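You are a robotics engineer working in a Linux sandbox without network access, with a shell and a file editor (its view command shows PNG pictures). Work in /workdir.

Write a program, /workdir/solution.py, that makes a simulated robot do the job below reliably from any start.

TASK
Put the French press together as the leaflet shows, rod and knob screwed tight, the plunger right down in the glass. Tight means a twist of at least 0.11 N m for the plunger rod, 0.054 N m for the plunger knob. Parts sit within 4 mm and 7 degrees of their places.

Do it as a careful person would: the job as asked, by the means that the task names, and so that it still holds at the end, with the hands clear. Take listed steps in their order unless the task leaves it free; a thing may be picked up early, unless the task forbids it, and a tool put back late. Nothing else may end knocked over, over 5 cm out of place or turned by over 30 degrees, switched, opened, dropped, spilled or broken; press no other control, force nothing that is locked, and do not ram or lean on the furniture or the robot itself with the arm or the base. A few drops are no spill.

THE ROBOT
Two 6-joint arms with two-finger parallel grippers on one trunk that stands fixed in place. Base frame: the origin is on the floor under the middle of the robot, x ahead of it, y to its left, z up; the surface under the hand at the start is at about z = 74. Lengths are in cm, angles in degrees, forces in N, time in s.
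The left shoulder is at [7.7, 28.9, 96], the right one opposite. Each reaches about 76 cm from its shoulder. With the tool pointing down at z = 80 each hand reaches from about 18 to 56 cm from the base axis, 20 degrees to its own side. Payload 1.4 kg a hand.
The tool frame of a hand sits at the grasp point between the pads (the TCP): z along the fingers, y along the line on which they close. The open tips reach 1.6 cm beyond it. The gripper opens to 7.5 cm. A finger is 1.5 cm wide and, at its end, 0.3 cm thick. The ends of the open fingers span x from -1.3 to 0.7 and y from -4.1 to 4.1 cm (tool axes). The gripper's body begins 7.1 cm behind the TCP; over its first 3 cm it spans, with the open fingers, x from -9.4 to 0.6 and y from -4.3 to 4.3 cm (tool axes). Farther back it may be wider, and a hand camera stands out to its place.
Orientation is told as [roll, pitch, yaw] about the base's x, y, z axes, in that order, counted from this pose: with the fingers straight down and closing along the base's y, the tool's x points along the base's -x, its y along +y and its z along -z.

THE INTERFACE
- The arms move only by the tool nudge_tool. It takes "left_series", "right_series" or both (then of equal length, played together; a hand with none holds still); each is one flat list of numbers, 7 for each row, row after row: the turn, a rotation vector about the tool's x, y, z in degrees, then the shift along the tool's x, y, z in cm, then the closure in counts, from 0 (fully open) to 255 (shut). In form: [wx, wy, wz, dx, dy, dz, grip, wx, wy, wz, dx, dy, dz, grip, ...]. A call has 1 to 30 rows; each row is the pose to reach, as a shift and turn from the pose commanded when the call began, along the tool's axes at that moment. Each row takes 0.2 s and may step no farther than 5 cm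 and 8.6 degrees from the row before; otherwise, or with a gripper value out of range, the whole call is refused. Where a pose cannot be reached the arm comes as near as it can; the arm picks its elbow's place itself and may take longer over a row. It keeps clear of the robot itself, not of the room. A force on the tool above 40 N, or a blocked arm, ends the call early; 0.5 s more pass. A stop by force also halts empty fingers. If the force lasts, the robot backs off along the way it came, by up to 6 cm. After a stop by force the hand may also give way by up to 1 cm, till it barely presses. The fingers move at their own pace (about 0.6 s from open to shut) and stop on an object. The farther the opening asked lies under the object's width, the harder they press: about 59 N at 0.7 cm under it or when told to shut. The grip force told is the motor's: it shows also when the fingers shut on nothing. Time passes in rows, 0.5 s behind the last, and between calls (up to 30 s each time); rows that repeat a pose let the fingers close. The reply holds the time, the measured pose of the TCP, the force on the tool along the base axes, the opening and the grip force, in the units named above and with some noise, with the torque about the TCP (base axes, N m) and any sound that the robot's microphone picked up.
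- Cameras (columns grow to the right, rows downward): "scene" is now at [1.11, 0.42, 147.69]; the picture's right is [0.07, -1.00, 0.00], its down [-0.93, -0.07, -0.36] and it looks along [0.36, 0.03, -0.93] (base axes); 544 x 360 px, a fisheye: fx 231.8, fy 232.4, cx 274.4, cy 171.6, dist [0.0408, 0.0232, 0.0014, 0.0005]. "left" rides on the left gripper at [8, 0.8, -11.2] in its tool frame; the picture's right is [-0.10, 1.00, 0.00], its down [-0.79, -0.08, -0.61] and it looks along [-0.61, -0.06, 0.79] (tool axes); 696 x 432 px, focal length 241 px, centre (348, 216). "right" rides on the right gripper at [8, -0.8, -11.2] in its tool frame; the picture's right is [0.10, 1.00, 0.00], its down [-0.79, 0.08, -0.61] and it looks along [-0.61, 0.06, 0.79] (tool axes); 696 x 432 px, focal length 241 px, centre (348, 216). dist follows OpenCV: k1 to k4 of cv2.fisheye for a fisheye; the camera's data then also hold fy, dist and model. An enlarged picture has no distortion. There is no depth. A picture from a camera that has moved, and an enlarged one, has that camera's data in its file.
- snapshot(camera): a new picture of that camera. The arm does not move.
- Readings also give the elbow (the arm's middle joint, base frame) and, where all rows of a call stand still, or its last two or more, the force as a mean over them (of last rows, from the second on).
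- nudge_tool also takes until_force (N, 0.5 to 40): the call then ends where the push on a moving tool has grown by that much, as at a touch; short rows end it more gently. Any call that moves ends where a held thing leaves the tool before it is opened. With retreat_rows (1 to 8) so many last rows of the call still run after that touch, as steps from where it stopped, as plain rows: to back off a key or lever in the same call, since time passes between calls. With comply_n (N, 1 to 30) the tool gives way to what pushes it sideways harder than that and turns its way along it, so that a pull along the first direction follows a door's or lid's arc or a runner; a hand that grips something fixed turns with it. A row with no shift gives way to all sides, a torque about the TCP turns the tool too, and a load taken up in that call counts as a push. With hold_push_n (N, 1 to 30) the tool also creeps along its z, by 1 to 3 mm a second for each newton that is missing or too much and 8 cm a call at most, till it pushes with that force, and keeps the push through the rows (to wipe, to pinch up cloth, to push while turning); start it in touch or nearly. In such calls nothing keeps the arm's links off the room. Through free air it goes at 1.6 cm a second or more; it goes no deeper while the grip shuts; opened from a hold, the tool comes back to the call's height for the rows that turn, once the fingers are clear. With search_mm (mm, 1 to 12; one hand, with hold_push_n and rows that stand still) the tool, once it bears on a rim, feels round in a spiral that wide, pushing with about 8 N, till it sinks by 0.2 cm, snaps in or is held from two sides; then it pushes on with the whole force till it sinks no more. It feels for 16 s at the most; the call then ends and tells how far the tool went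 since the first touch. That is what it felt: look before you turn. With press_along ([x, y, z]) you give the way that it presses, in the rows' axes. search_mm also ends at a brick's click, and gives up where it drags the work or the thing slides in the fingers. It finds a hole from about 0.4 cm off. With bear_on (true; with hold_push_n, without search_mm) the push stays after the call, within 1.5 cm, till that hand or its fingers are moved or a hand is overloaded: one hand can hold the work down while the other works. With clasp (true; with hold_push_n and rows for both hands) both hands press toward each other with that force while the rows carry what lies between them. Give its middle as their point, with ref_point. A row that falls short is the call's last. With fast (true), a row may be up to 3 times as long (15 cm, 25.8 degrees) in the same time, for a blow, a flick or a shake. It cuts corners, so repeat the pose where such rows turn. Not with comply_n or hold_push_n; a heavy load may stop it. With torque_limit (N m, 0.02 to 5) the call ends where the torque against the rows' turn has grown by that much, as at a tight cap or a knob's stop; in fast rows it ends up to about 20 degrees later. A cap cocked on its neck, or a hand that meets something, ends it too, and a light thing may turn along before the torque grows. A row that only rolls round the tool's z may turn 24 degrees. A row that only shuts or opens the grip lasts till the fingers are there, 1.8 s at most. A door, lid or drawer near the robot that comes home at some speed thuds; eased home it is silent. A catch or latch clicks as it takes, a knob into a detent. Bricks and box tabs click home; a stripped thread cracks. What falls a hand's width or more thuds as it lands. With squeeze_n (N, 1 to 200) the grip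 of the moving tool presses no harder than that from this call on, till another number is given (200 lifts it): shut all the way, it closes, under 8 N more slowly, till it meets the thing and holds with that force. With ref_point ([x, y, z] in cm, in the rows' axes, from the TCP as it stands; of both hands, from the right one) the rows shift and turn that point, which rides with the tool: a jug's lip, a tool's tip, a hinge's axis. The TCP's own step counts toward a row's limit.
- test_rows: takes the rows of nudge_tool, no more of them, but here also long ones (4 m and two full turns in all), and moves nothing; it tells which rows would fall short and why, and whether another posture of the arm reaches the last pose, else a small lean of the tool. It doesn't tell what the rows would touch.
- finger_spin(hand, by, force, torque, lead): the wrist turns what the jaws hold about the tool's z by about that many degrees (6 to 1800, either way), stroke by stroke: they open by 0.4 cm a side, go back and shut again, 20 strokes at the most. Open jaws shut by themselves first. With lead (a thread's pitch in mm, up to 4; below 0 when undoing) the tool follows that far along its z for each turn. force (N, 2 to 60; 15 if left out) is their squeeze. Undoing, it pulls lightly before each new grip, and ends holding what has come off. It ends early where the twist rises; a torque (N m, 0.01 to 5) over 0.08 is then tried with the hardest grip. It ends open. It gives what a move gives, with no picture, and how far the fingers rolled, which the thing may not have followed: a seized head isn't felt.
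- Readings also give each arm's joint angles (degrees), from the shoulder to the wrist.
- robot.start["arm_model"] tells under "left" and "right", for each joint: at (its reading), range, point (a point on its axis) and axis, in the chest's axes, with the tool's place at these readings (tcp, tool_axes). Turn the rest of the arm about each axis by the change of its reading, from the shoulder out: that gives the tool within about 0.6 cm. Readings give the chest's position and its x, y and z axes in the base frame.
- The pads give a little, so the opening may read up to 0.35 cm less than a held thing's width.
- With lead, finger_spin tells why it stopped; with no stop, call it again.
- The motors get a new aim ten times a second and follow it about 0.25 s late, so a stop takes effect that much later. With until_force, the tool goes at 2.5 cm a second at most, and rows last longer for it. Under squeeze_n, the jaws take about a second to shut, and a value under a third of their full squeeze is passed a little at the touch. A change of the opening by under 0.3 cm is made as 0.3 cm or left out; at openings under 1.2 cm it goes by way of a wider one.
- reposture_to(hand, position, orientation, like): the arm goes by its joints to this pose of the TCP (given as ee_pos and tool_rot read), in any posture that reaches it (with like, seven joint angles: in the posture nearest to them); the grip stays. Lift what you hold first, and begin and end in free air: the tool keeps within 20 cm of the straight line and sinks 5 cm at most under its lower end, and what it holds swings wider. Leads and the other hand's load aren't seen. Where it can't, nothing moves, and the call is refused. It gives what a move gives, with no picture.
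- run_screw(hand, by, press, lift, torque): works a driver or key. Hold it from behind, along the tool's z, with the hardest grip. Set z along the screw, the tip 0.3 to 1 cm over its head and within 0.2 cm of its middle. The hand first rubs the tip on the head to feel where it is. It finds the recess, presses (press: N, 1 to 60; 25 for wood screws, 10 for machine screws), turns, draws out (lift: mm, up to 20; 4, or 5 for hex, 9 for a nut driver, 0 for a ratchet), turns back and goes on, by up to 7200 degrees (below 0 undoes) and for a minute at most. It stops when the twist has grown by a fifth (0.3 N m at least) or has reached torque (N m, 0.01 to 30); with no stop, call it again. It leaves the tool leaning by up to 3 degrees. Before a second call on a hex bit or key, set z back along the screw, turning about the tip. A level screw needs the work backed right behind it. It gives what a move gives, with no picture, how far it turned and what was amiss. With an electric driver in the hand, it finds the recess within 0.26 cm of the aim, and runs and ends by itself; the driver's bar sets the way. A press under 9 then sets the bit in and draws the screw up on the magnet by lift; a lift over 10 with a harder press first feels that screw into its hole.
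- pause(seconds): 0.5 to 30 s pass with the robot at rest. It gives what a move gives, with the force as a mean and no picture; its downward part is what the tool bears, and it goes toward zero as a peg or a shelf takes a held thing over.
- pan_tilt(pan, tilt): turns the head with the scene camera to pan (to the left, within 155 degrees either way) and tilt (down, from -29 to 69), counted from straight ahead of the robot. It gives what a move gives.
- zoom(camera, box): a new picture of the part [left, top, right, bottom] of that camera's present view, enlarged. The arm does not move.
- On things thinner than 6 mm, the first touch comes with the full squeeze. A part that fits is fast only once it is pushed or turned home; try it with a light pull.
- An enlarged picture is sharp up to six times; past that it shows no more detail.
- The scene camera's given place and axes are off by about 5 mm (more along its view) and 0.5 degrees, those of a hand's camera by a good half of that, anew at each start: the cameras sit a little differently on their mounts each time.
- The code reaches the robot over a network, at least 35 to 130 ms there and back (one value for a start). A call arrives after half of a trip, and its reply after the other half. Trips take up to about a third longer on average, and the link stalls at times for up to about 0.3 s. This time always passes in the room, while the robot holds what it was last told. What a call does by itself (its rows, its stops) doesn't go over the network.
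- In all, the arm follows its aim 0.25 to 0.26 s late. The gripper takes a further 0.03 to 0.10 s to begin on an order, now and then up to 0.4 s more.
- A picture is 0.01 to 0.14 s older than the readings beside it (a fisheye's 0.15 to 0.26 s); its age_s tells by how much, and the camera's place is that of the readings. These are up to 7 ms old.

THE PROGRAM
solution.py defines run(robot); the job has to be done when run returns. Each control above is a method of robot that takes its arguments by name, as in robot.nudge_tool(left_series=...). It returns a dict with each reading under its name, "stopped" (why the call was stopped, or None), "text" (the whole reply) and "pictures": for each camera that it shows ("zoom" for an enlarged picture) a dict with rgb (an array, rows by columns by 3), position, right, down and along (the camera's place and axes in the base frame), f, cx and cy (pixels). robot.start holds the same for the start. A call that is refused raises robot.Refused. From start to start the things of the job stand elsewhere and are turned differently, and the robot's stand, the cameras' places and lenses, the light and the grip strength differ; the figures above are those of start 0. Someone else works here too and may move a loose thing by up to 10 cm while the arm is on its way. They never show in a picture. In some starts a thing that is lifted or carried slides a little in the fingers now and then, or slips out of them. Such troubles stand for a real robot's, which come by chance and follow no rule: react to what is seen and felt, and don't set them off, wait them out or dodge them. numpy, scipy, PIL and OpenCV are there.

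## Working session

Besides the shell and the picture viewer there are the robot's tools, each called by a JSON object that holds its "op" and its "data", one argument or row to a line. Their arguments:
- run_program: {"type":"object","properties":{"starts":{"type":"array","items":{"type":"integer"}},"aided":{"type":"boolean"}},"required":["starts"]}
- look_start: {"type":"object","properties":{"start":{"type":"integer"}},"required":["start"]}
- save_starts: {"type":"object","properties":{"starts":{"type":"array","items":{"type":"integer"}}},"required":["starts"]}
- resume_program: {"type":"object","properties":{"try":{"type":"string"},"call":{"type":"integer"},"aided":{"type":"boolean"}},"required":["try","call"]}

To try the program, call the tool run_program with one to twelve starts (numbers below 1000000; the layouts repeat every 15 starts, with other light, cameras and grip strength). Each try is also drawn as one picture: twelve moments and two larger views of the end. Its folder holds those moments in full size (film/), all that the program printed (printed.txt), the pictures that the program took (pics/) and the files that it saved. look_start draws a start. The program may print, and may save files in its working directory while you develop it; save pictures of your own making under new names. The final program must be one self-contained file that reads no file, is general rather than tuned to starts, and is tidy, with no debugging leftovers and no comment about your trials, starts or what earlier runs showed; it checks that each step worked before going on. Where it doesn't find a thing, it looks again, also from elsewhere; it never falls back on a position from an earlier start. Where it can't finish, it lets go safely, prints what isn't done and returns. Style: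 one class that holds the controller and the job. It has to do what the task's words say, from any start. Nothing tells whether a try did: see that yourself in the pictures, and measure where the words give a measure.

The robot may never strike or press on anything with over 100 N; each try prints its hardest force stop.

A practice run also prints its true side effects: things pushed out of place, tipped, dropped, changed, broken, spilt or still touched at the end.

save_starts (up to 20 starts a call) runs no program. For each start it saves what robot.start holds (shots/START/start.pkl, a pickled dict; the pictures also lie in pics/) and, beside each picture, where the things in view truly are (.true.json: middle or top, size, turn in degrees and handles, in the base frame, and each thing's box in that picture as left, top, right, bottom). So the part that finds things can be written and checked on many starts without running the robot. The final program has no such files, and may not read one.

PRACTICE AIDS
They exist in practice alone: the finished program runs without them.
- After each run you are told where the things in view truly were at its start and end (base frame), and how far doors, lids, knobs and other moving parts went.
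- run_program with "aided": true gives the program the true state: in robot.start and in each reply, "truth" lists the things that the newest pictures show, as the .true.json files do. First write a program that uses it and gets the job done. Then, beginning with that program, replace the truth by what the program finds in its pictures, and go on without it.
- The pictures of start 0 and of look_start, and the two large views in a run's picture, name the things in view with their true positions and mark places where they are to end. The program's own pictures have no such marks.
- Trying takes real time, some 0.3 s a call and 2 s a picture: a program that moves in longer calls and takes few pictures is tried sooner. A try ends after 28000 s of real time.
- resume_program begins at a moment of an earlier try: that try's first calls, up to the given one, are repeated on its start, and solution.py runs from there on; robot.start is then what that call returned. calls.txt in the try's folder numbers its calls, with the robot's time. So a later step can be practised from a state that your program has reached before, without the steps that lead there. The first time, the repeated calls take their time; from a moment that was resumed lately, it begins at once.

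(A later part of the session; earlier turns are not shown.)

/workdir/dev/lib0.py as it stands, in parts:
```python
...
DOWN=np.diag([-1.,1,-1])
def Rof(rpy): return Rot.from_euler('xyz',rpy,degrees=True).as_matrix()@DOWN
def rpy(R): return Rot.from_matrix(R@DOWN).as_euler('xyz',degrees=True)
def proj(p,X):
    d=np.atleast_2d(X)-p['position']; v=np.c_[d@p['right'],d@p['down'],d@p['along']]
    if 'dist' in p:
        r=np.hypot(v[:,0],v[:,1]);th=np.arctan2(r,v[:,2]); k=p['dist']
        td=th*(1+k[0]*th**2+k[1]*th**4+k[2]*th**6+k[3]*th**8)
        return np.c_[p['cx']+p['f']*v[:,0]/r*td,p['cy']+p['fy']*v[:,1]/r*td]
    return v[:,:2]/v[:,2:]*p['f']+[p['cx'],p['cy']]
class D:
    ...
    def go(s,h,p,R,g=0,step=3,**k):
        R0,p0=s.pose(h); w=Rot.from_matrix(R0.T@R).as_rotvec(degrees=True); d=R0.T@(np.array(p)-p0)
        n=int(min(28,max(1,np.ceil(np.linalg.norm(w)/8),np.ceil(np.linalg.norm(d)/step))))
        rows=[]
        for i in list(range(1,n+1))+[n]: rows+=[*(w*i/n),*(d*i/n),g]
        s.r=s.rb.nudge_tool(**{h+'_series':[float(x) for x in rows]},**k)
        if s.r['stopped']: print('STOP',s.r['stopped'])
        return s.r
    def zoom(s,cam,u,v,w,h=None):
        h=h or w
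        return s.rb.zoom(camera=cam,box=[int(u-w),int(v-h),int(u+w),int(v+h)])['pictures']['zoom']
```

{"op": "run_program", "data": {
  "starts": [0],
  "aided": true
}}

```text
start 0: the program ran to its end; ended at 33 s after 41 calls; force stops 0; side effects: none; picture: runs/006_start0/film.png
truly, at the start (base frame, cm): press frame middle [45.4, -16.9, 78.4], turned -138.0 degrees; glass beaker middle [62.4, -31.6, 80.1], turned 131.0 degrees; cross plate middle [56.6, -0.8, 75.8], turned 88.0 degrees; silver mesh middle [49.7, 19.9, 76.2], turned -79.0 degrees; red spacer middle [51.4, 11.0, 76.2], turned -79.0 degrees; gold mesh middle [40.9, 18.1, 76.2], turned -79.0 degrees; spiral plate middle [42.6, 9.3, 76.3], turned -79.0 degrees; splash guard middle [27.0, 4.1, 75.2], turned 120.0 degrees; copper lid middle [25.8, -19.7, 75.3], turned -129.0 degrees; guide bush middle [54.9, -9.7, 74.4], turned -10.0 degrees; plunger rod middle [57.0, 16.7, 83.1], turned -169.0 degrees; plunger knob middle [33.6, -7.2, 75.5], turned 25.0 degrees; drying board middle [48.6, 15.1, 75.3], turned -79.0 degrees; press leaflet middle [73.5, 6.4, 87.3], turned -87.0 degrees
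truly, at the end (base frame, cm): press frame middle [45.4, -16.9, 78.4], turned -138.0 degrees; glass beaker middle [62.4, -31.6, 80.1], turned 131.0 degrees; cross plate middle [56.6, -0.8, 75.8], turned 88.0 degrees; silver mesh middle [49.7, 19.9, 76.2], turned -79.0 degrees; red spacer middle [51.4, 11.0, 76.2], turned -79.0 degrees; gold mesh middle [40.9, 18.1, 76.2], turned -79.0 degrees; spiral plate middle [42.6, 9.3, 76.3], turned -79.0 degrees; splash guard middle [27.0, 4.1, 75.2], turned 120.0 degrees; copper lid middle [25.8, -19.7, 75.3], turned -129.0 degrees; plunger rod middle [57.0, 16.7, 83.1], turned -169.0 degrees; plunger knob middle [33.6, -7.2, 75.5], turned 25.0 degrees; drying board middle [48.6, 15.1, 75.3], turned -79.0 degrees; price sign middle [28.0, -57.0, 77.0], turned -86.0 degrees; slate middle [44.0, -56.0, 74.7], turned -90.0 degrees; press leaflet middle [73.5, 6.4, 87.3], turned -87.0 degrees
clock: 2.0
left_ee_pos: [26.99, 26.18, 97.98]
left_tool_rot: [0.6, 0.2, 0.0]
left_contact_force: [0.4, -1.0, 0.0]
left_wrist_torque: [0.03, 0.01, -0.02]
left_grip_width: 7.5
left_grip_force: 0.1
left_joint angles: [8.9, -3.0, 0.0, 107.6, 75.7, 90.5, 8.9]
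left_elbow: [6.59, 29.91, 122.4]
right_ee_pos: [28.94, -16.77, 98.42]
right_tool_rot: [-0.1, -0.3, 0.2]
right_contact_force: [0.4, 0.0, 0.6]
right_wrist_torque: [0.0, -0.03, -0.01]
right_grip_width: 7.5
right_grip_force: 0.0
right_joint angles: [26.0, 6.7, 0.0, 96.5, 76.6, 90.2, 25.8]
right_elbow: [10.6, -27.8, 122.2]
left joints allow a turn about the tool's z of: [130.0, -110.0]
chest position: [0.0, 0.02, 96.0]
chest axes: [[1.0, 0.0, 0.0], [0.0, 1.0, 0.0], [0.0, 0.0, 1.0]]
head pan, tilt: [4.2, 68.8] dict_keys([])
copper lid 347.64786402027846 170.774946795273 722.1 351.0 354.0 (432, 696, 3)
plunger knob 334.0047242505267 161.557016317057 1083.1 411.0 463.5 (432, 696, 3)
guide bush 256.6414844085266 138.79777796490916 1083.1 762.0 567.0 (432, 696, 3)
cross plate 344.04880018972716 187.8250899643182 1083.1 366.0 346.5 (432, 696, 3)
gold mesh 377.3337702697302 118.44385914331201 812.4 250.1 546.8 (432, 696, 3)
spiral plate 262.7350582866487 148.2748367571577 812.4 638.2 445.5 (432, 696, 3)
red spacer 310.14870056200897 202.60206777773246 812.4 476.2 263.2 (432, 696, 3)
silver mesh 393.23832460909074 187.42825050195856 812.4 196.1 313.9 (432, 696, 3)
splash guard 350.3348812831427 171.1487821033324 722.1 342.0 351.0 (432, 696, 3)
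```

```bash
cd /workdir; cat > dev/mont.py <<'E'
import sys
from PIL import Image
import numpy as np
# mont.py out cols scale gain files...
cols=int(sys.argv[1]);sc=float(sys.argv[2]);g=float(sys.argv[3])
ims=[Image.open(f).convert('RGB') for f in sys.argv[4:]]
ims=[Image.fromarray((255*np.clip((np.asarray(i)/255.)**(1/g),0,1)).astype('uint8')).resize((int(i.width*sc),int(i.height*sc)),Image.LANCZOS) for i in ims]
w=max(i.width for i in ims);h=max(i.height for i in ims)
W=Image.new('RGB',(w*cols,h*((len(ims)+cols-1)//cols)))
for k,i in enumerate(ims): W.paste(i,((k%cols)*w,(k//cols)*h))
W.save('/tmp/a.png')
E
ls runs/006_start0/pics/*.png | xargs -n1 basename | tr '\n' ' '; python3 dev/mont.py 4 0.75 1.4 $(ls runs/006_start0/pics/*zoom.png | head -8); cp /tmp/a.png /tmp/b.png;  python3 dev/mont.py 3 0.85 1.4 $(ls runs/006_start0/pics/*zoom.png | tail -9)
```

```text
000_left.png 000_right.png 000_scene.png 005_scene.png 006_zoom.png 007_zoom.png 008_zoom.png 009_zoom.png 010_zoom.png 011_zoom.png 012_zoom.png 013_zoom.png 016_right.png 017_zoom.png 022_right.png 023_zoom.png 028_right.png 029_zoom.png 030_zoom.png 036_left.png 037_zoom.png 038_zoom.png 039_zoom.png 040_zoom.png 045_left.png 046_zoom.png 
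```

View /tmp/b.png

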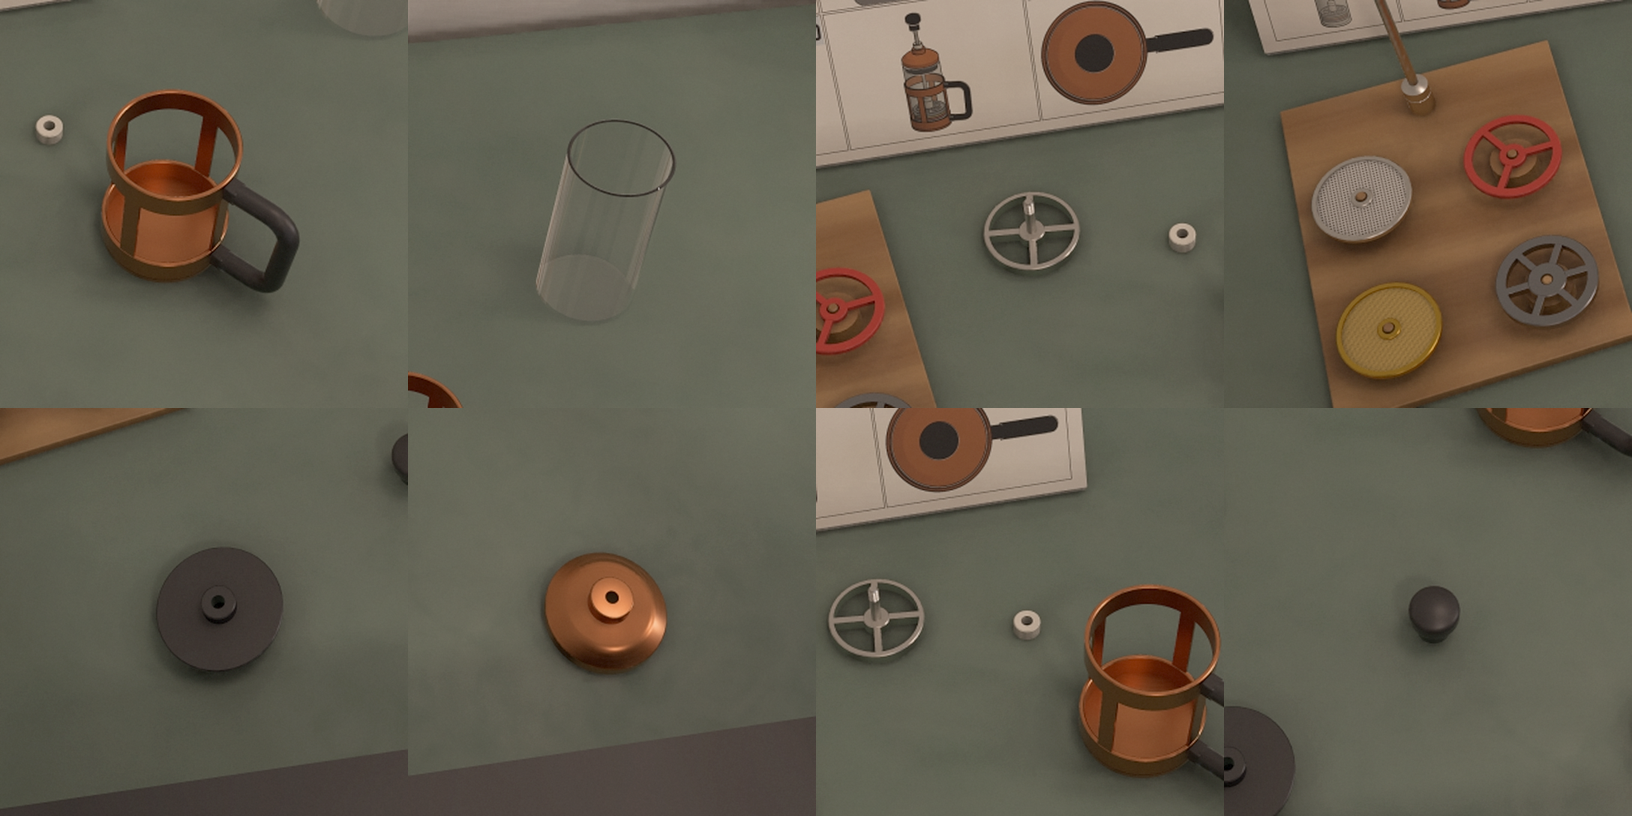

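View /tmp/a.png

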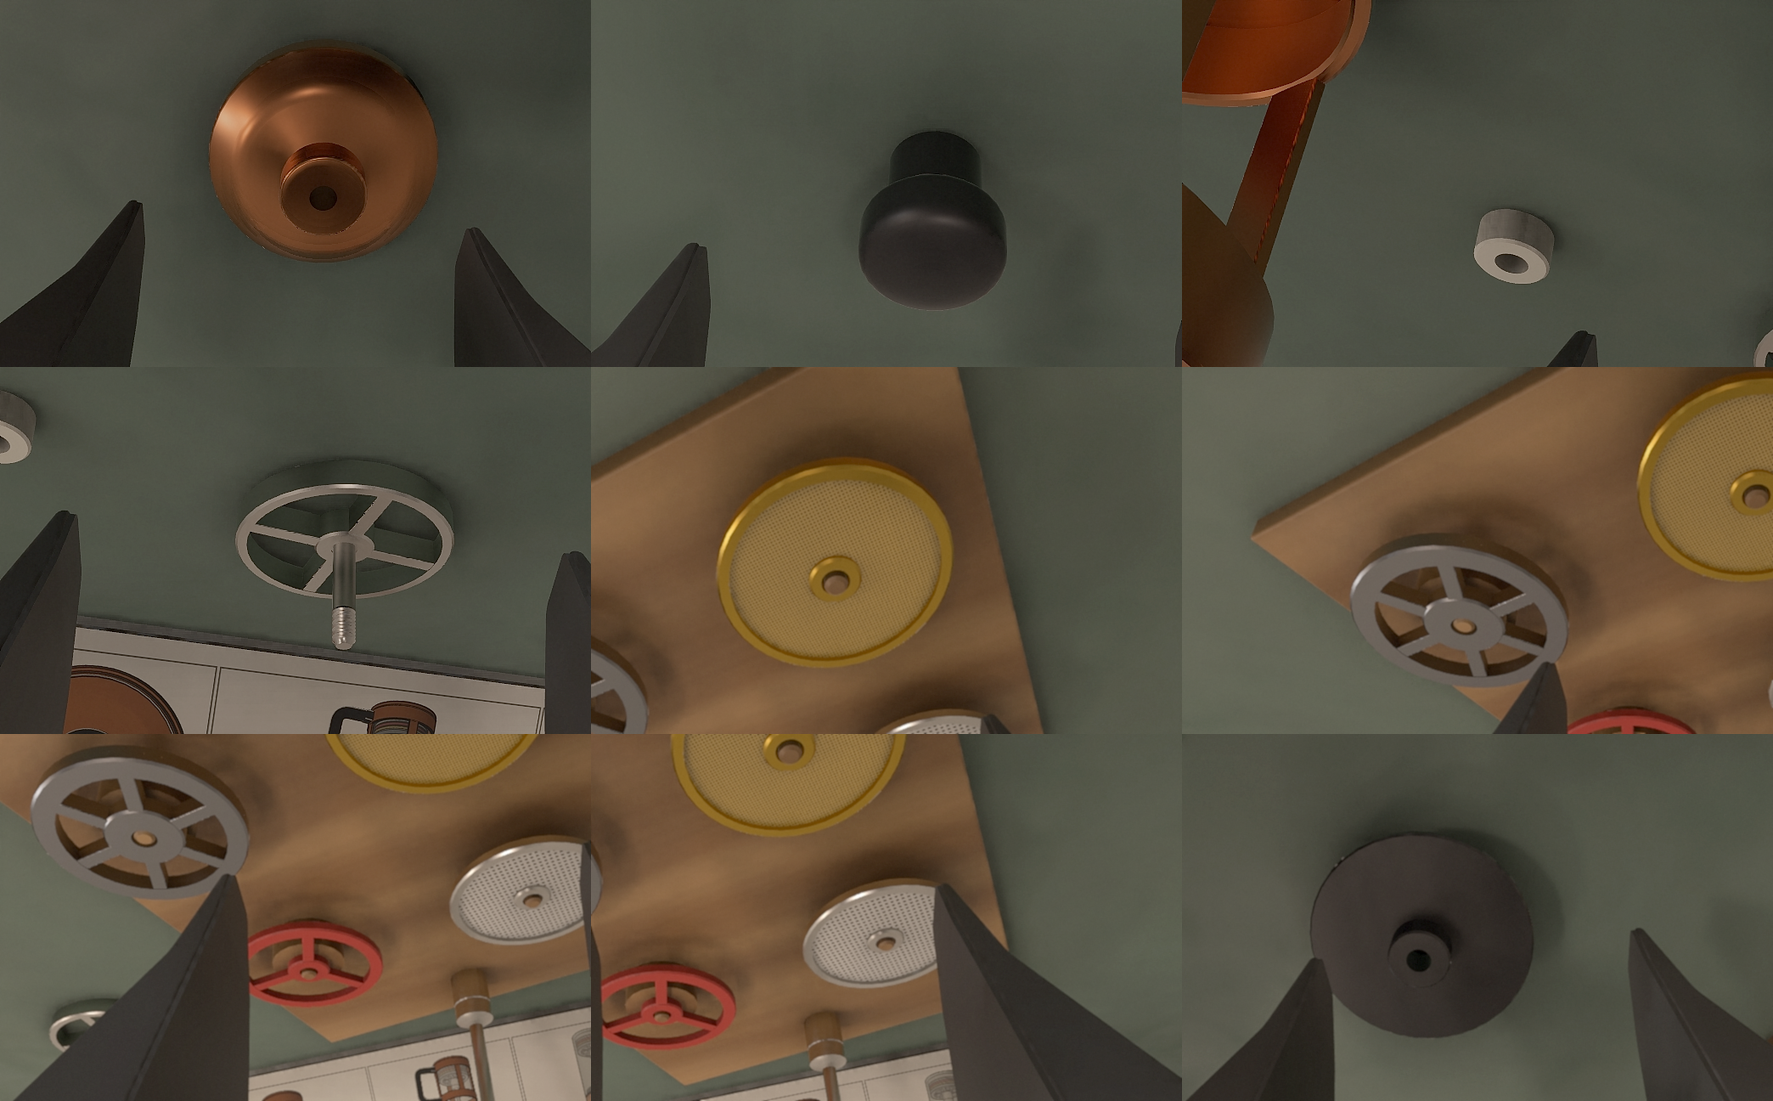

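```bash
cd /workdir/dev; cat > ex2.py <<'E'
def run(robot):
    d=D(robot)
    d.go('left',[27,26,98],Rof([0,0,0]))
    # right hand: fingers pointing left, closing vertically -> side profile seen from above
    R=np.array([[-1,0,0],[0,0,1],[0,1,0]]).T.astype(float)
    d.go('right',[33,-12,102],Rof([40,0,0]))
    d.go('right',[33,-2,104],R); d.go('right',[33,-2,104],R);print(d.r['text'])
    d.r=robot.pan_tilt(pan=-12,tilt=56)
    p=robot.snapshot(camera='scene')['pictures']['scene']
    u,v=proj(p,[33,-9,104])[0]; d.zoom('scene',u,v,80)
    u,v=proj(p,[34,-4,104])[0]; d.zoom('scene',u,v,45)
    d.go('right',[33,-2,104],R,g=255);d.go('right',[33,-2,104],R,g=255); print(d.r['text'])
    u,v=proj(p,[34,-4,104])[0]; d.zoom('scene',u,v,45)
    robot.snapshot(camera='right')
    d.zoom('right',348,200,60,40)
    R=np.array([[0,0,1],[1,0,0],[0,1,0]]).T.astype(float)
    d.go('right',[33,-2,104],R);d.go('right',[33,-2,104],R);print(d.r['text'])
    u,v=proj(p,[33,-9,104])[0]; d.zoom('scene',u,v,80)
    u,v=proj(p,[34,-4,104])[0]; d.zoom('scene',u,v,45)
    d.go('right',[33,-8,100],Rof([0,0,0]))
    d.go('right',[34,-7,85],Rof([0,0,0]))
    for ax in range(3):
        for st in [0.05]*6+[-0.05]*12+[0.1]*6+[-0.2]*4:
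            row=[0.]*7; row[3+ax]=st
            r=robot.nudge_tool(right_series=row); print(ax,st,r['clock'],r['right_ee_pos'],r['right_tool_rot'],r['right_joint angles'],r['right_contact_force'])
E
cat lib0.py ex2.py > ../solution.py
```

```text
(no output)
```

{"op": "run_program", "data": {
  "starts": [0]
}}

```text
start 0: the program ran to its end; ended at 85 s after 103 calls; force stops 0; side effects: none; picture: runs/007_start0/film.png
truly, at the start (base frame, cm): press frame middle [45.4, -16.9, 78.4], turned -138.0 degrees; glass beaker middle [62.4, -31.6, 80.1], turned 131.0 degrees; cross plate middle [56.6, -0.8, 75.8], turned 88.0 degrees; silver mesh middle [49.7, 19.9, 76.2], turned -79.0 degrees; red spacer middle [51.4, 11.0, 76.2], turned -79.0 degrees; gold mesh middle [40.9, 18.1, 76.2], turned -79.0 degrees; spiral plate middle [42.6, 9.3, 76.3], turned -79.0 degrees; splash guard middle [27.0, 4.1, 75.2], turned 120.0 degrees; copper lid middle [25.8, -19.7, 75.3], turned -129.0 degrees; guide bush middle [54.9, -9.7, 74.4], turned -10.0 degrees; plunger rod middle [57.0, 16.7, 83.1], turned -169.0 degrees; plunger knob middle [33.6, -7.2, 75.5], turned 25.0 degrees; drying board middle [48.6, 15.1, 75.3], turned -79.0 degrees; press leaflet middle [73.5, 6.4, 87.3], turned -87.0 degrees
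truly, at the end (base frame, cm): press frame middle [45.4, -16.9, 78.4], turned -138.0 degrees; glass beaker middle [62.4, -31.6, 80.1], turned 131.0 degrees; cross plate middle [56.6, -0.8, 75.8], turned 88.0 degrees; silver mesh middle [49.7, 19.9, 76.2], turned -79.0 degrees; red spacer middle [51.4, 11.0, 76.2], turned -79.0 degrees; gold mesh middle [40.9, 18.1, 76.2], turned -79.0 degrees; spiral plate middle [42.6, 9.3, 76.3], turned -79.0 degrees; splash guard middle [27.0, 4.1, 75.2], turned 120.0 degrees; copper lid middle [25.8, -19.7, 75.3], turned -129.0 degrees; guide bush middle [54.9, -9.7, 74.4], turned -10.0 degrees; plunger rod middle [57.0, 16.7, 83.1], turned -169.0 degrees; plunger knob middle [33.6, -7.2, 75.5], turned 25.0 degrees; drying board middle [48.6, 15.1, 75.3], turned -79.0 degrees; press leaflet middle [73.5, 6.4, 87.3], turned -87.0 degrees
 0.4] [34.7, 33.8, 0.0, 91.8, 54.7, 89.9, 34.4] [-0.3, -0.9, -0.5]
2 -0.05 68.2 [34.46, -7.27, 84.59] [-0.1, 0.3, 0.3] [34.7, 33.7, 0.0, 91.8, 54.8, 89.9, 34.3] [0.8, 0.2, -0.3]
2 -0.05 68.9 [34.44, -7.26, 84.6] [-0.1, 0.3, 0.3] [34.7, 33.7, 0.0, 91.8, 54.8, 89.9, 34.4] [0.2, 0.5, 0.5]
2 -0.05 69.7 [34.43, -7.26, 84.61] [-0.1, 0.3, 0.4] [34.7, 33.7, 0.0, 91.8, 54.8, 89.9, 34.4] [0.5, 0.2, -0.4]
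2 -0.05 70.5 [34.43, -7.29, 84.63] [-0.1, 0.3, 0.3] [34.7, 33.7, 0.0, 91.8, 54.9, 89.9, 34.3] [0.6, -0.3, -0.2]
2 -0.05 71.3 [34.37, -7.31, 84.62] [-0.2, 0.4, 0.3] [34.7, 33.7, 0.0, 91.8, 55.0, 89.9, 34.3] [-0.7, -0.7, -0.4]
2 -0.05 72.1 [34.38, -7.3, 84.63] [-0.2, 0.4, 0.3] [34.7, 33.7, 0.0, 91.8, 55.0, 89.9, 34.3] [0.9, -0.2, -0.6]
2 -0.05 72.9 [34.38, -7.3, 84.63] [-0.2, 0.4, 0.3] [34.7, 33.7, 0.0, 91.8, 55.0, 89.9, 34.3] [0.0, -0.2, 0.0]
2 -0.05 73.6 [34.31, -7.35, 84.67] [-0.3, 0.6, 0.3] [34.7, 33.7, 0.0, 91.7, 55.2, 89.9, 34.3] [-0.3, -0.6, 0.3]
2 -0.05 74.4 [34.31, -7.35, 84.68] [-0.3, 0.6, 0.3] [34.7, 33.7, 0.0, 91.7, 55.2, 89.9, 34.3] [-0.1, 0.0, -1.1]
2 -0.05 75.2 [34.32, -7.37, 84.69] [-0.3, 0.6, 0.3] [34.6, 33.7, 0.0, 91.7, 55.2, 89.9, 34.3] [-0.7, 0.6, -0.3]
2 -0.05 76.0 [34.27, -7.37, 84.73] [-0.4, 0.8, 0.4] [34.7, 33.7, 0.0, 91.7, 55.5, 89.9, 34.4] [-0.5, -0.5, -1.0]
2 -0.05 76.8 [34.3, -7.39, 84.72] [-0.4, 0.7, 0.3] [34.7, 33.7, 0.0, 91.7, 55.5, 89.9, 34.3] [0.2, 0.6, -1.2]
2 0.1 77.5 [34.31, -7.4, 84.71] [-0.3, 0.7, 0.3] [34.6, 33.7, 0.0, 91.7, 55.4, 89.9, 34.3] [0.2, 0.2, 0.8]
2 0.1 78.3 [34.31, -7.38, 84.69] [-0.3, 0.7, 0.3] [34.7, 33.7, 0.0, 91.7, 55.4, 89.9, 34.3] [0.0, 0.6, -1.2]
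2 0.1 79.1 [34.38, -7.35, 84.71] [-0.3, 0.6, 0.3] [34.6, 33.7, 0.0, 91.7, 55.3, 89.9, 34.3] [-0.2, 0.5, 0.3]
2 0.1 79.9 [34.36, -7.33, 84.71] [-0.3, 0.6, 0.3] [34.7, 33.7, 0.0, 91.7, 55.3, 89.9, 34.3] [0.2, 0.3, -0.3]
2 0.1 80.7 [34.41, -7.31, 84.68] [-0.2, 0.4, 0.3] [34.7, 33.7, 0.0, 91.7, 55.1, 89.9, 34.3] [0.7, 1.4, -0.6]
2 0.1 81.5 [34.43, -7.23, 84.67] [-0.1, 0.3, 0.4] [34.7, 33.7, 0.0, 91.7, 54.9, 89.9, 34.3] [0.4, 0.3, 1.4]
2 -0.2 82.2 [34.42, -7.26, 84.68] [-0.1, 0.3, 0.4] [34.7, 33.7, 0.0, 91.7, 55.0, 89.9, 34.3] [0.2, -0.5, -0.5]
2 -0.2 83.0 [34.36, -7.32, 84.71] [-0.2, 0.5, 0.3] [34.7, 33.6, 0.0, 91.7, 55.2, 89.9, 34.3] [-0.7, -0.4, -0.1]
2 -0.2 83.8 [34.34, -7.38, 84.73] [-0.3, 0.6, 0.3] [34.6, 33.6, 0.0, 91.7, 55.4, 89.9, 34.3] [-0.4, 0.8, -1.4]
2 -0.2 84.6 [34.23, -7.46, 84.79] [-0.5, 0.8, 0.3] [34.6, 33.6, 0.0, 91.6, 55.7, 89.9, 34.3] [-1.5, -0.3, -0.9]
```

```bash
cd /workdir; grep -E "^right_(ee|tool|joint|grip_w)" runs/007_start0/printed.txt; grep -E "^[01] " runs/007_start0/printed.txt | awk 'NR%2==0' | cut -c1-105;  python3 dev/mont.py 3 1 1.6 $(ls runs/007_start0/pics/*zoom.png)
```

```text
right_ee_pos: [32.89, -1.97, 103.91]
right_tool_rot: [90.3, 0.3, 0.0]
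right_grip_width: 7.5
right_joint angles: [20.0, 13.6, 0.0, 135.6, -59.9, 20.0, 91.1]
right_ee_pos: [32.94, -1.99, 104.08]
right_tool_rot: [90.3, -0.2, 0.3]
right_grip_width: 0.0
right_joint angles: [20.0, 13.5, 0.0, 135.1, -59.4, 19.7, 90.6]
right_ee_pos: [32.99, -2.17, 103.93]
right_tool_rot: [86.6, 32.9, -1.3]
right_grip_width: 7.5
right_joint angles: [19.9, 13.2, 0.0, 136.8, -51.3, 19.5, 114.8]
0 0.05 20.4 [34.18, -6.81, 85.22] [0.5, -0.4, 0.4] [35.4, 32.5, 0.0, 92.1, 54.7, 89.8, 35.0] [-0.1, -0.2,
0 0.05 22.0 [34.11, -6.82, 85.17] [0.4, -0.3, 0.4] [35.5, 32.5, 0.0, 92.2, 54.7, 89.8, 35.1] [0.5, 0.0, 1
0 0.05 23.6 [33.95, -6.88, 85.06] [0.3, -0.1, 0.4] [35.5, 32.5, 0.0, 92.6, 54.7, 89.8, 35.1] [0.3, 0.5, 0
0 -0.05 25.1 [33.94, -6.88, 85.05] [0.3, -0.1, 0.4] [35.5, 32.5, 0.0, 92.6, 54.7, 89.8, 35.1] [1.0, 1.0, 
0 -0.05 26.7 [33.91, -6.88, 85.06] [0.2, 0.0, 0.4] [35.6, 32.5, 0.0, 92.6, 54.8, 89.8, 35.2] [-0.6, -1.4,
0 -0.05 28.2 [33.92, -6.91, 85.05] [0.2, 0.0, 0.4] [35.5, 32.5, 0.0, 92.6, 54.8, 89.8, 35.1] [-1.5, -0.8,
0 -0.05 29.8 [33.94, -6.87, 85.09] [0.2, 0.0, 0.4] [35.5, 32.5, 0.0, 92.5, 54.9, 89.8, 35.2] [-1.1, -1.1,
0 -0.05 31.4 [34.09, -6.83, 85.16] [0.3, -0.1, 0.3] [35.5, 32.7, 0.0, 92.0, 55.0, 89.8, 35.1] [0.0, -0.5,
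0 -0.05 32.9 [34.14, -6.89, 85.16] [0.3, -0.1, 0.3] [35.4, 32.7, 0.0, 92.0, 55.0, 89.8, 35.1] [-2.3, -0.8
0 0.1 34.5 [34.12, -6.83, 85.17] [0.3, -0.2, 0.3] [35.5, 32.7, 0.0, 92.0, 55.0, 89.8, 35.1] [0.1, 0.3, 0.
0 0.1 36.1 [33.97, -6.83, 85.06] [0.2, -0.1, 0.4] [35.6, 32.7, 0.0, 92.3, 54.8, 89.8, 35.1] [1.0, -0.3, 0
0 0.1 37.6 [33.75, -6.88, 84.91] [0.0, 0.3, 0.4] [35.7, 32.7, 0.0, 92.7, 54.8, 89.8, 35.3] [0.0, -0.2, 0.
0 -0.2 39.2 [33.97, -6.88, 85.12] [0.1, 0.1, 0.3] [35.5, 32.7, 0.0, 92.2, 55.1, 89.8, 35.2] [-1.7, -0.5, 
0 -0.2 40.8 [34.37, -6.72, 85.09] [0.3, -0.1, 0.2] [35.4, 33.3, 0.0, 91.1, 55.3, 89.9, 35.1] [-0.9, -0.5,
1 0.05 42.3 [34.42, -6.65, 85.08] [0.3, -0.1, 0.3] [35.4, 33.5, 0.0, 90.9, 55.4, 89.9, 35.1] [-1.4, -1.2,
1 0.05 43.9 [34.37, -6.6, 85.14] [0.2, -0.1, 0.4] [35.5, 33.5, 0.0, 90.7, 55.6, 89.9, 35.1] [-1.6, -0.5, 
1 0.05 45.5 [34.4, -6.55, 85.09] [0.2, -0.1, 0.4] [35.5, 33.7, 0.0, 90.5, 55.6, 89.9, 35.1] [-0.8, -0.7, 
1 -0.05 47.0 [34.51, -6.63, 85.12] [0.2, -0.1, 0.3] [35.4, 33.7, 0.0, 90.5, 55.6, 89.9, 35.1] [-0.8, -0.2
1 -0.05 48.6 [34.53, -6.61, 85.11] [0.2, -0.1, 0.3] [35.4, 33.7, 0.0, 90.5, 55.6, 89.9, 35.1] [-1.0, 0.3,
1 -0.05 50.2 [34.53, -6.62, 85.11] [0.2, -0.1, 0.3] [35.4, 33.7, 0.0, 90.5, 55.6, 89.9, 35.1] [0.1, 0.3, 
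1 -0.05 51.7 [34.49, -6.67, 85.07] [0.2, 0.0, 0.3] [35.3, 33.7, 0.0, 90.6, 55.5, 89.9, 35.0] [0.8, 0.3, 1
1 -0.05 53.3 [34.44, -6.82, 85.01] [0.1, 0.1, 0.3] [35.2, 33.7, 0.0, 90.8, 55.5, 89.9, 34.8] [0.5, 0.0, 0
1 -0.05 54.9 [34.48, -7.01, 84.95] [0.0, 0.2, 0.3] [35.0, 33.7, 0.0, 91.0, 55.5, 89.9, 34.6] [1.3, 0.9, 0
1 0.1 56.4 [34.44, -6.98, 84.92] [0.0, 0.3, 0.4] [35.0, 33.7, 0.0, 91.0, 55.5, 89.9, 34.7] [-0.6, -0.9, -
1 0.1 58.0 [34.4, -6.95, 84.97] [-0.1, 0.3, 0.4] [35.1, 33.7, 0.0, 90.9, 55.7, 89.9, 34.7] [-2.1, -1.5, -
1 0.1 59.5 [34.53, -6.65, 85.13] [0.2, -0.1, 0.4] [35.3, 33.8, 0.0, 90.4, 55.7, 89.9, 34.9] [-1.1, -0.1, 
1 -0.2 61.1 [34.61, -6.77, 85.13] [0.2, -0.1, 0.2] [35.1, 33.7, 0.0, 90.4, 55.6, 89.9, 34.9] [1.3, -0.3, 
1 -0.2 62.7 [34.34, -7.12, 84.86] [-0.2, 0.5, 0.4] [34.9, 33.7, 0.0, 91.2, 55.5, 89.9, 34.6] [0.6, 0.2, -
```

View /tmp/a.png

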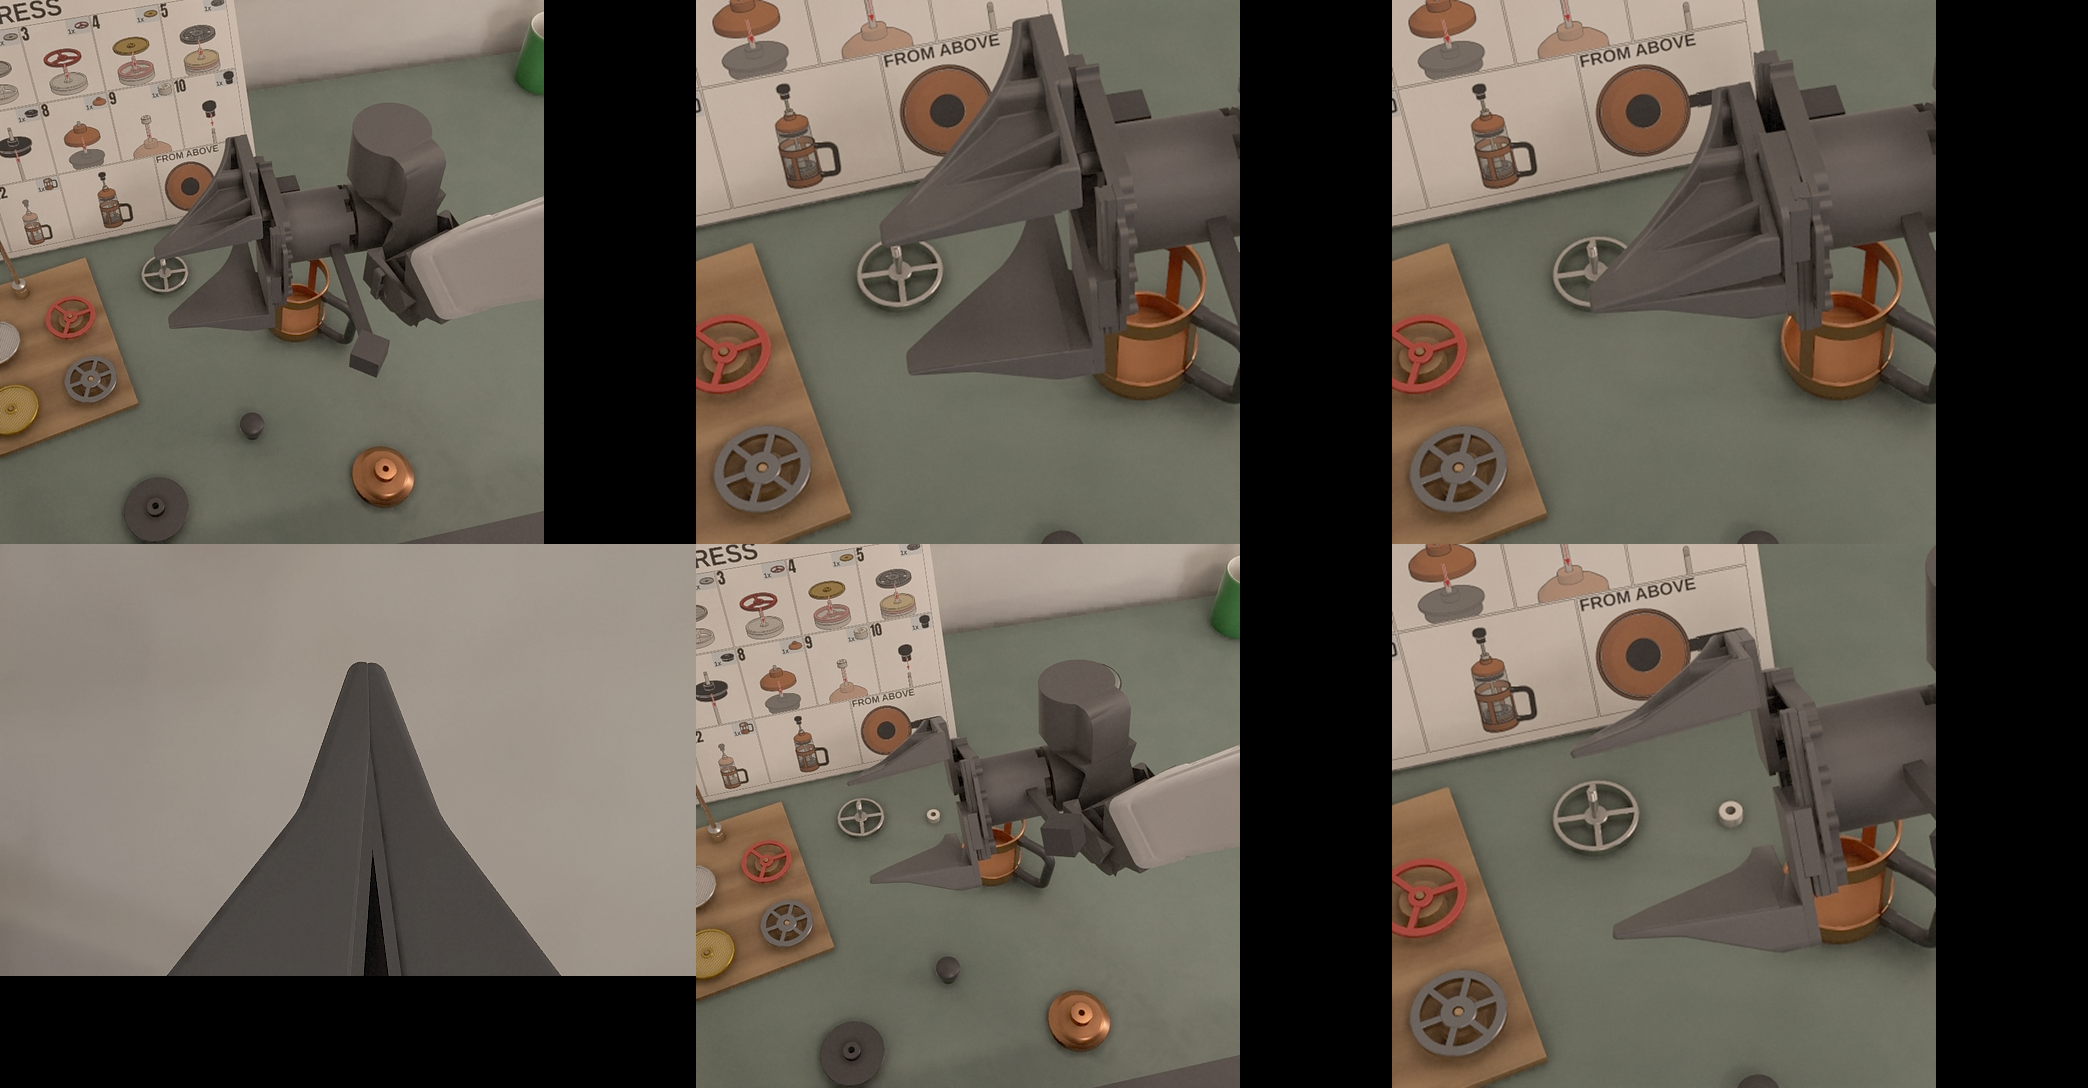

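```bash
cd /workdir/dev; cat > lib1.py <<'E'
SIDE={'left':1,'right':-1}
def rx(a): c,s=np.cos(a),np.sin(a); return np.array([[1,0,0],[0,c,-s],[0,s,c]])
def ry(a): c,s=np.cos(a),np.sin(a); return np.array([[c,0,s],[0,1,0],[-s,0,c]])
def rz(a): c,s=np.cos(a),np.sin(a); return np.array([[c,-s,0],[s,c,0],[0,0,1]])
UP=26.4; FORE=np.array([24.5,0,6.0]); WR=7.4; TIP=np.array([4.4,0,16.63])
LO=np.array([-148,-88,2,-88,2,-118.]);HI=np.array([173,118,175,88,178,118.])
def fk(h,q,full=False):
    s=SIDE[h];a=np.radians(q)
    R=rz(-s*a[0]);p1=np.array([6,30*s,96.])+R@[2,0,0]
    R=R@ry(a[1]);p2=p1+R@[0,0,UP]
    R=R@ry(a[2]-np.pi/2);p3=p2+R@FORE
    R=R@ry(a[3]-np.pi/2);p4=p3+R@[0,0,-WR]
    R=R@rx(s*(a[4]-np.pi/2))@rz(s*a[5])@DOWN
    return (R,p4+R@TIP,[p1,p2,p3,p4]) if full else (R,p4+R@TIP)
def ik(h,R,p):
    s=SIDE[h];w=p-R@TIP-[6,30*s,96.]
    az=np.arctan2(w[1],w[0]);Rl=rz(-az)@R@DOWN;w=rz(-az)@w
    phi=np.arctan2(Rl[0,2],Rl[2,2]);M=ry(-phi)@Rl
    b=np.arctan2(-M[1,2],M[2,2]);c=np.arctan2(-M[0,1],M[0,0])
    j=w-ry(phi)@[0,0,-WR]-[2,0,0];L=np.hypot(FORE[0],FORE[2]);d=np.hypot(j[0],j[2])
    k=(d*d-UP*UP-L*L)/(2*UP*L)
    if abs(k)>=1: return None
    e=np.arccos(k);a1=np.arctan2(j[0],j[2])-np.arctan2(L*np.sin(e),UP+L*np.cos(e))
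    a2=e-np.arctan2(FORE[0],FORE[2])
    return np.degrees([-s*az,a1,a2+np.pi/2,phi-a1-a2+np.pi/2,s*b+np.pi/2,s*c])
def qof(r,h): return np.array(r[h+'_joint angles'])[[0,1,3,4,5,6]]
E
cat lib0.py lib1.py > t.py; cat >> t.py <<'E'
for s in (0,1,7,11):
    d=pickle.load(open(f'../shots/{s}/start.pkl','rb'))
    for h in SIDE:
        q=np.array(d['arm_model'][h]['at'])[[0,1,3,4,5,6]];R,p=fk(h,q);print(p-d[h+'_ee_pos'],rpy(R)-d[h+'_tool_rot'],ik(h,R,p)-q)
print(fk('right',[19.9, 13.2, 136.8, -51.3, 19.5, 114.8])[1],ik('right',*fk('right',[19.9, 13.2, 136.8, -51.3, 19.5, 114.8])))
E
python3 t.py
cat > ex3.py <<'E'
def run(robot):
    log=[]
    C={}
    for h,p in (('left',[34,12,86.]),('right',[38,-14,88.])):
        r=robot.reposture_to(hand=h,position=p,orientation=[0,0,0]); C[h]=(DOWN,np.array(p))
    Q={h:ik(h,*C[h]) for h in C}
    def cmd(dq,n=1):
        a={}
        for h in C:
            R,p=fk(h,Q[h]+dq);R0,p0=C[h]
            a[h+'_series']=[float(x) for x in [*Rot.from_matrix(R0.T@R).as_rotvec(degrees=True),*(R0.T@(p-p0)),0]]*n
            C[h]=(R,p)
        r=robot.nudge_tool(**a); rec(r,dq)
    def rec(r,dq):
        log.append((r['clock'],np.zeros(6)+dq,{h:(Q[h],qof(r,h),r[h+'_ee_pos'],r[h+'_tool_rot'],r[h+'_contact_force']) for h in C}))
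    rec(r,0)
    for i in range(3): rec(robot.pause(seconds=2),0)
    x=0
    for st in [0.2]*10+[-0.2]*20+[0.2]*10:
        x+=st;cmd(np.ones(6)*x)
    for i in range(3): rec(robot.pause(seconds=2),x)
    for x in (2,0,-2,0,1,0,-1,0,3,0): cmd(np.array([1,1,-1,1,1,1])*x)
    for i in range(3): rec(robot.pause(seconds=3),x)
    pickle.dump(log,open('log.pkl','wb'))
E
cat lib0.py lib1.py ex3.py > ../solution.py
```

```text
[-0.    0.    0.01] [-0.01 -0.02  0.01] [0. 0. 0. 0. 0. 0.]
[0.01 0.03 0.  ] [ 0.01 -0.01  0.02] [ 0. -0. -0.  0.  0.  0.]
[-0.  0.  0.] [-0.05  0.04  0.01] [ 0.  0. -0.  0.  0.  0.]
[ 0.02  0.01 -0.02] [-0.04 -0.02  0.07] [-0. -0.  0. -0.  0. -0.]
[-0.02  0.02  0.01] [ 0.01 -0.01  0.05] [ 0.  0.  0. -0.  0. -0.]
[0.03 0.03 0.01] [-0.03  0.02  0.03] [-0.  0. -0.  0.  0. -0.]
[-0.    0.02 -0.01] [-0.05 -0.05  0.01] [ 0.  0.  0.  0.  0. -0.]
[0.03 0.01 0.  ] [-0.01 -0.   -0.01] [ 0. -0.  0.  0.  0.  0.]
[ 32.96  -2.15 103.92] [ 19.9  13.2 136.8 -51.3  19.5 114.8]
```

{"op": "run_program", "data": {
  "starts": [0,15]
}}

```text
start 0: the program ran to its end; ended at 68 s after 61 calls; force stops 0; side effects: none; picture: runs/008_start0/film.png
truly, at the start (base frame, cm): press frame middle [45.4, -16.9, 78.4], turned -138.0 degrees; glass beaker middle [62.4, -31.6, 80.1], turned 131.0 degrees; cross plate middle [56.6, -0.8, 75.8], turned 88.0 degrees; silver mesh middle [49.7, 19.9, 76.2], turned -79.0 degrees; red spacer middle [51.4, 11.0, 76.2], turned -79.0 degrees; gold mesh middle [40.9, 18.1, 76.2], turned -79.0 degrees; spiral plate middle [42.6, 9.3, 76.3], turned -79.0 degrees; splash guard middle [27.0, 4.1, 75.2], turned 120.0 degrees; copper lid middle [25.8, -19.7, 75.3], turned -129.0 degrees; guide bush middle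 [54.9, -9.7, 74.4], turned -10.0 degrees; plunger rod middle [57.0, 16.7, 83.1], turned -169.0 degrees; plunger knob middle [33.6, -7.2, 75.5], turned 25.0 degrees; drying board middle [48.6, 15.1, 75.3], turned -79.0 degrees; press leaflet middle [73.5, 6.4, 87.3], turned -87.0 degrees
truly, at the end (base frame, cm): press frame middle [47.6, -24.0, 78.4], turned -131.0 degrees; glass beaker middle [62.4, -31.6, 80.1], turned 131.0 degrees; cross plate middle [56.6, -0.8, 75.8], turned 88.0 degrees; silver mesh middle [49.7, 19.9, 76.2], turned -79.0 degrees; red spacer middle [51.4, 11.0, 76.2], turned -79.0 degrees; gold mesh middle [40.9, 18.1, 76.2], turned -79.0 degrees; spiral plate middle [42.6, 9.3, 76.3], turned -79.0 degrees; splash guard middle [27.0, 4.1, 75.2], turned 120.0 degrees; copper lid middle [25.8, -19.7, 75.3], turned -129.0 degrees; guide bush middle [54.9, -9.7, 74.4], turned -10.0 degrees; plunger rod middle [57.0, 16.7, 83.1], turned -169.0 degrees; plunger knob middle [33.6, -7.2, 75.5], turned 25.0 degrees; drying board middle [48.6, 15.1, 75.3], turned -79.0 degrees; press leaflet middle [73.5, 6.4, 87.3], turned -87.0 degrees; slate middle [44.0, -56.0, 74.7], turned -90.0 degrees

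start 15: the program ran to its end; ended at 69 s after 61 calls; force stops 0; side effects: none; picture: runs/008_start15/film.png
truly, at the start (base frame, cm): press frame middle [45.4, -16.9, 78.4], turned -138.0 degrees; glass beaker middle [62.4, -31.6, 80.1], turned 131.0 degrees; cross plate middle [56.6, -0.8, 75.8], turned 88.0 degrees; silver mesh middle [49.7, 19.8, 76.2], turned -79.0 degrees; red spacer middle [51.4, 11.0, 76.2], turned -79.0 degrees; gold mesh middle [40.9, 18.1, 76.2], turned -79.0 degrees; spiral plate middle [42.6, 9.3, 76.3], turned -79.0 degrees; splash guard middle [27.0, 4.1, 75.2], turned 120.0 degrees; copper lid middle [25.8, -19.7, 75.3], turned -129.0 degrees; guide bush middle [54.9, -9.7, 74.4], turned -10.0 degrees; plunger rod middle [57.0, 16.7, 83.1], turned -169.0 degrees; plunger knob middle [33.6, -7.2, 75.5], turned 25.0 degrees; drying board middle [48.6, 15.0, 75.3], turned -79.0 degrees
truly, at the end (base frame, cm): press frame middle [45.4, -16.9, 78.4], turned -138.0 degrees; glass beaker middle [62.4, -31.6, 80.1], turned 131.0 degrees; cross plate middle [56.6, -0.8, 75.8], turned 88.0 degrees; silver mesh middle [49.7, 19.8, 76.2], turned -79.0 degrees; red spacer middle [51.4, 11.0, 76.2], turned -79.0 degrees; gold mesh middle [40.9, 18.1, 76.2], turned -79.0 degrees; spiral plate middle [42.6, 9.3, 76.3], turned -79.0 degrees; splash guard middle [27.0, 4.1, 75.2], turned 120.0 degrees; copper lid middle [25.8, -19.7, 75.3], turned -129.0 degrees; guide bush middle [54.9, -9.7, 74.4], turned -10.0 degrees; plunger rod middle [57.0, 16.7, 83.1], turned -169.0 degrees; plunger knob middle [33.6, -7.2, 75.5], turned 25.0 degrees; drying board middle [48.6, 15.0, 75.3], turned -79.0 degrees;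 press leaflet middle [73.5, 6.3, 87.3], turned -87.0 degrees; slate middle [44.0, -56.0, 74.7], turned -90.0 degrees
```

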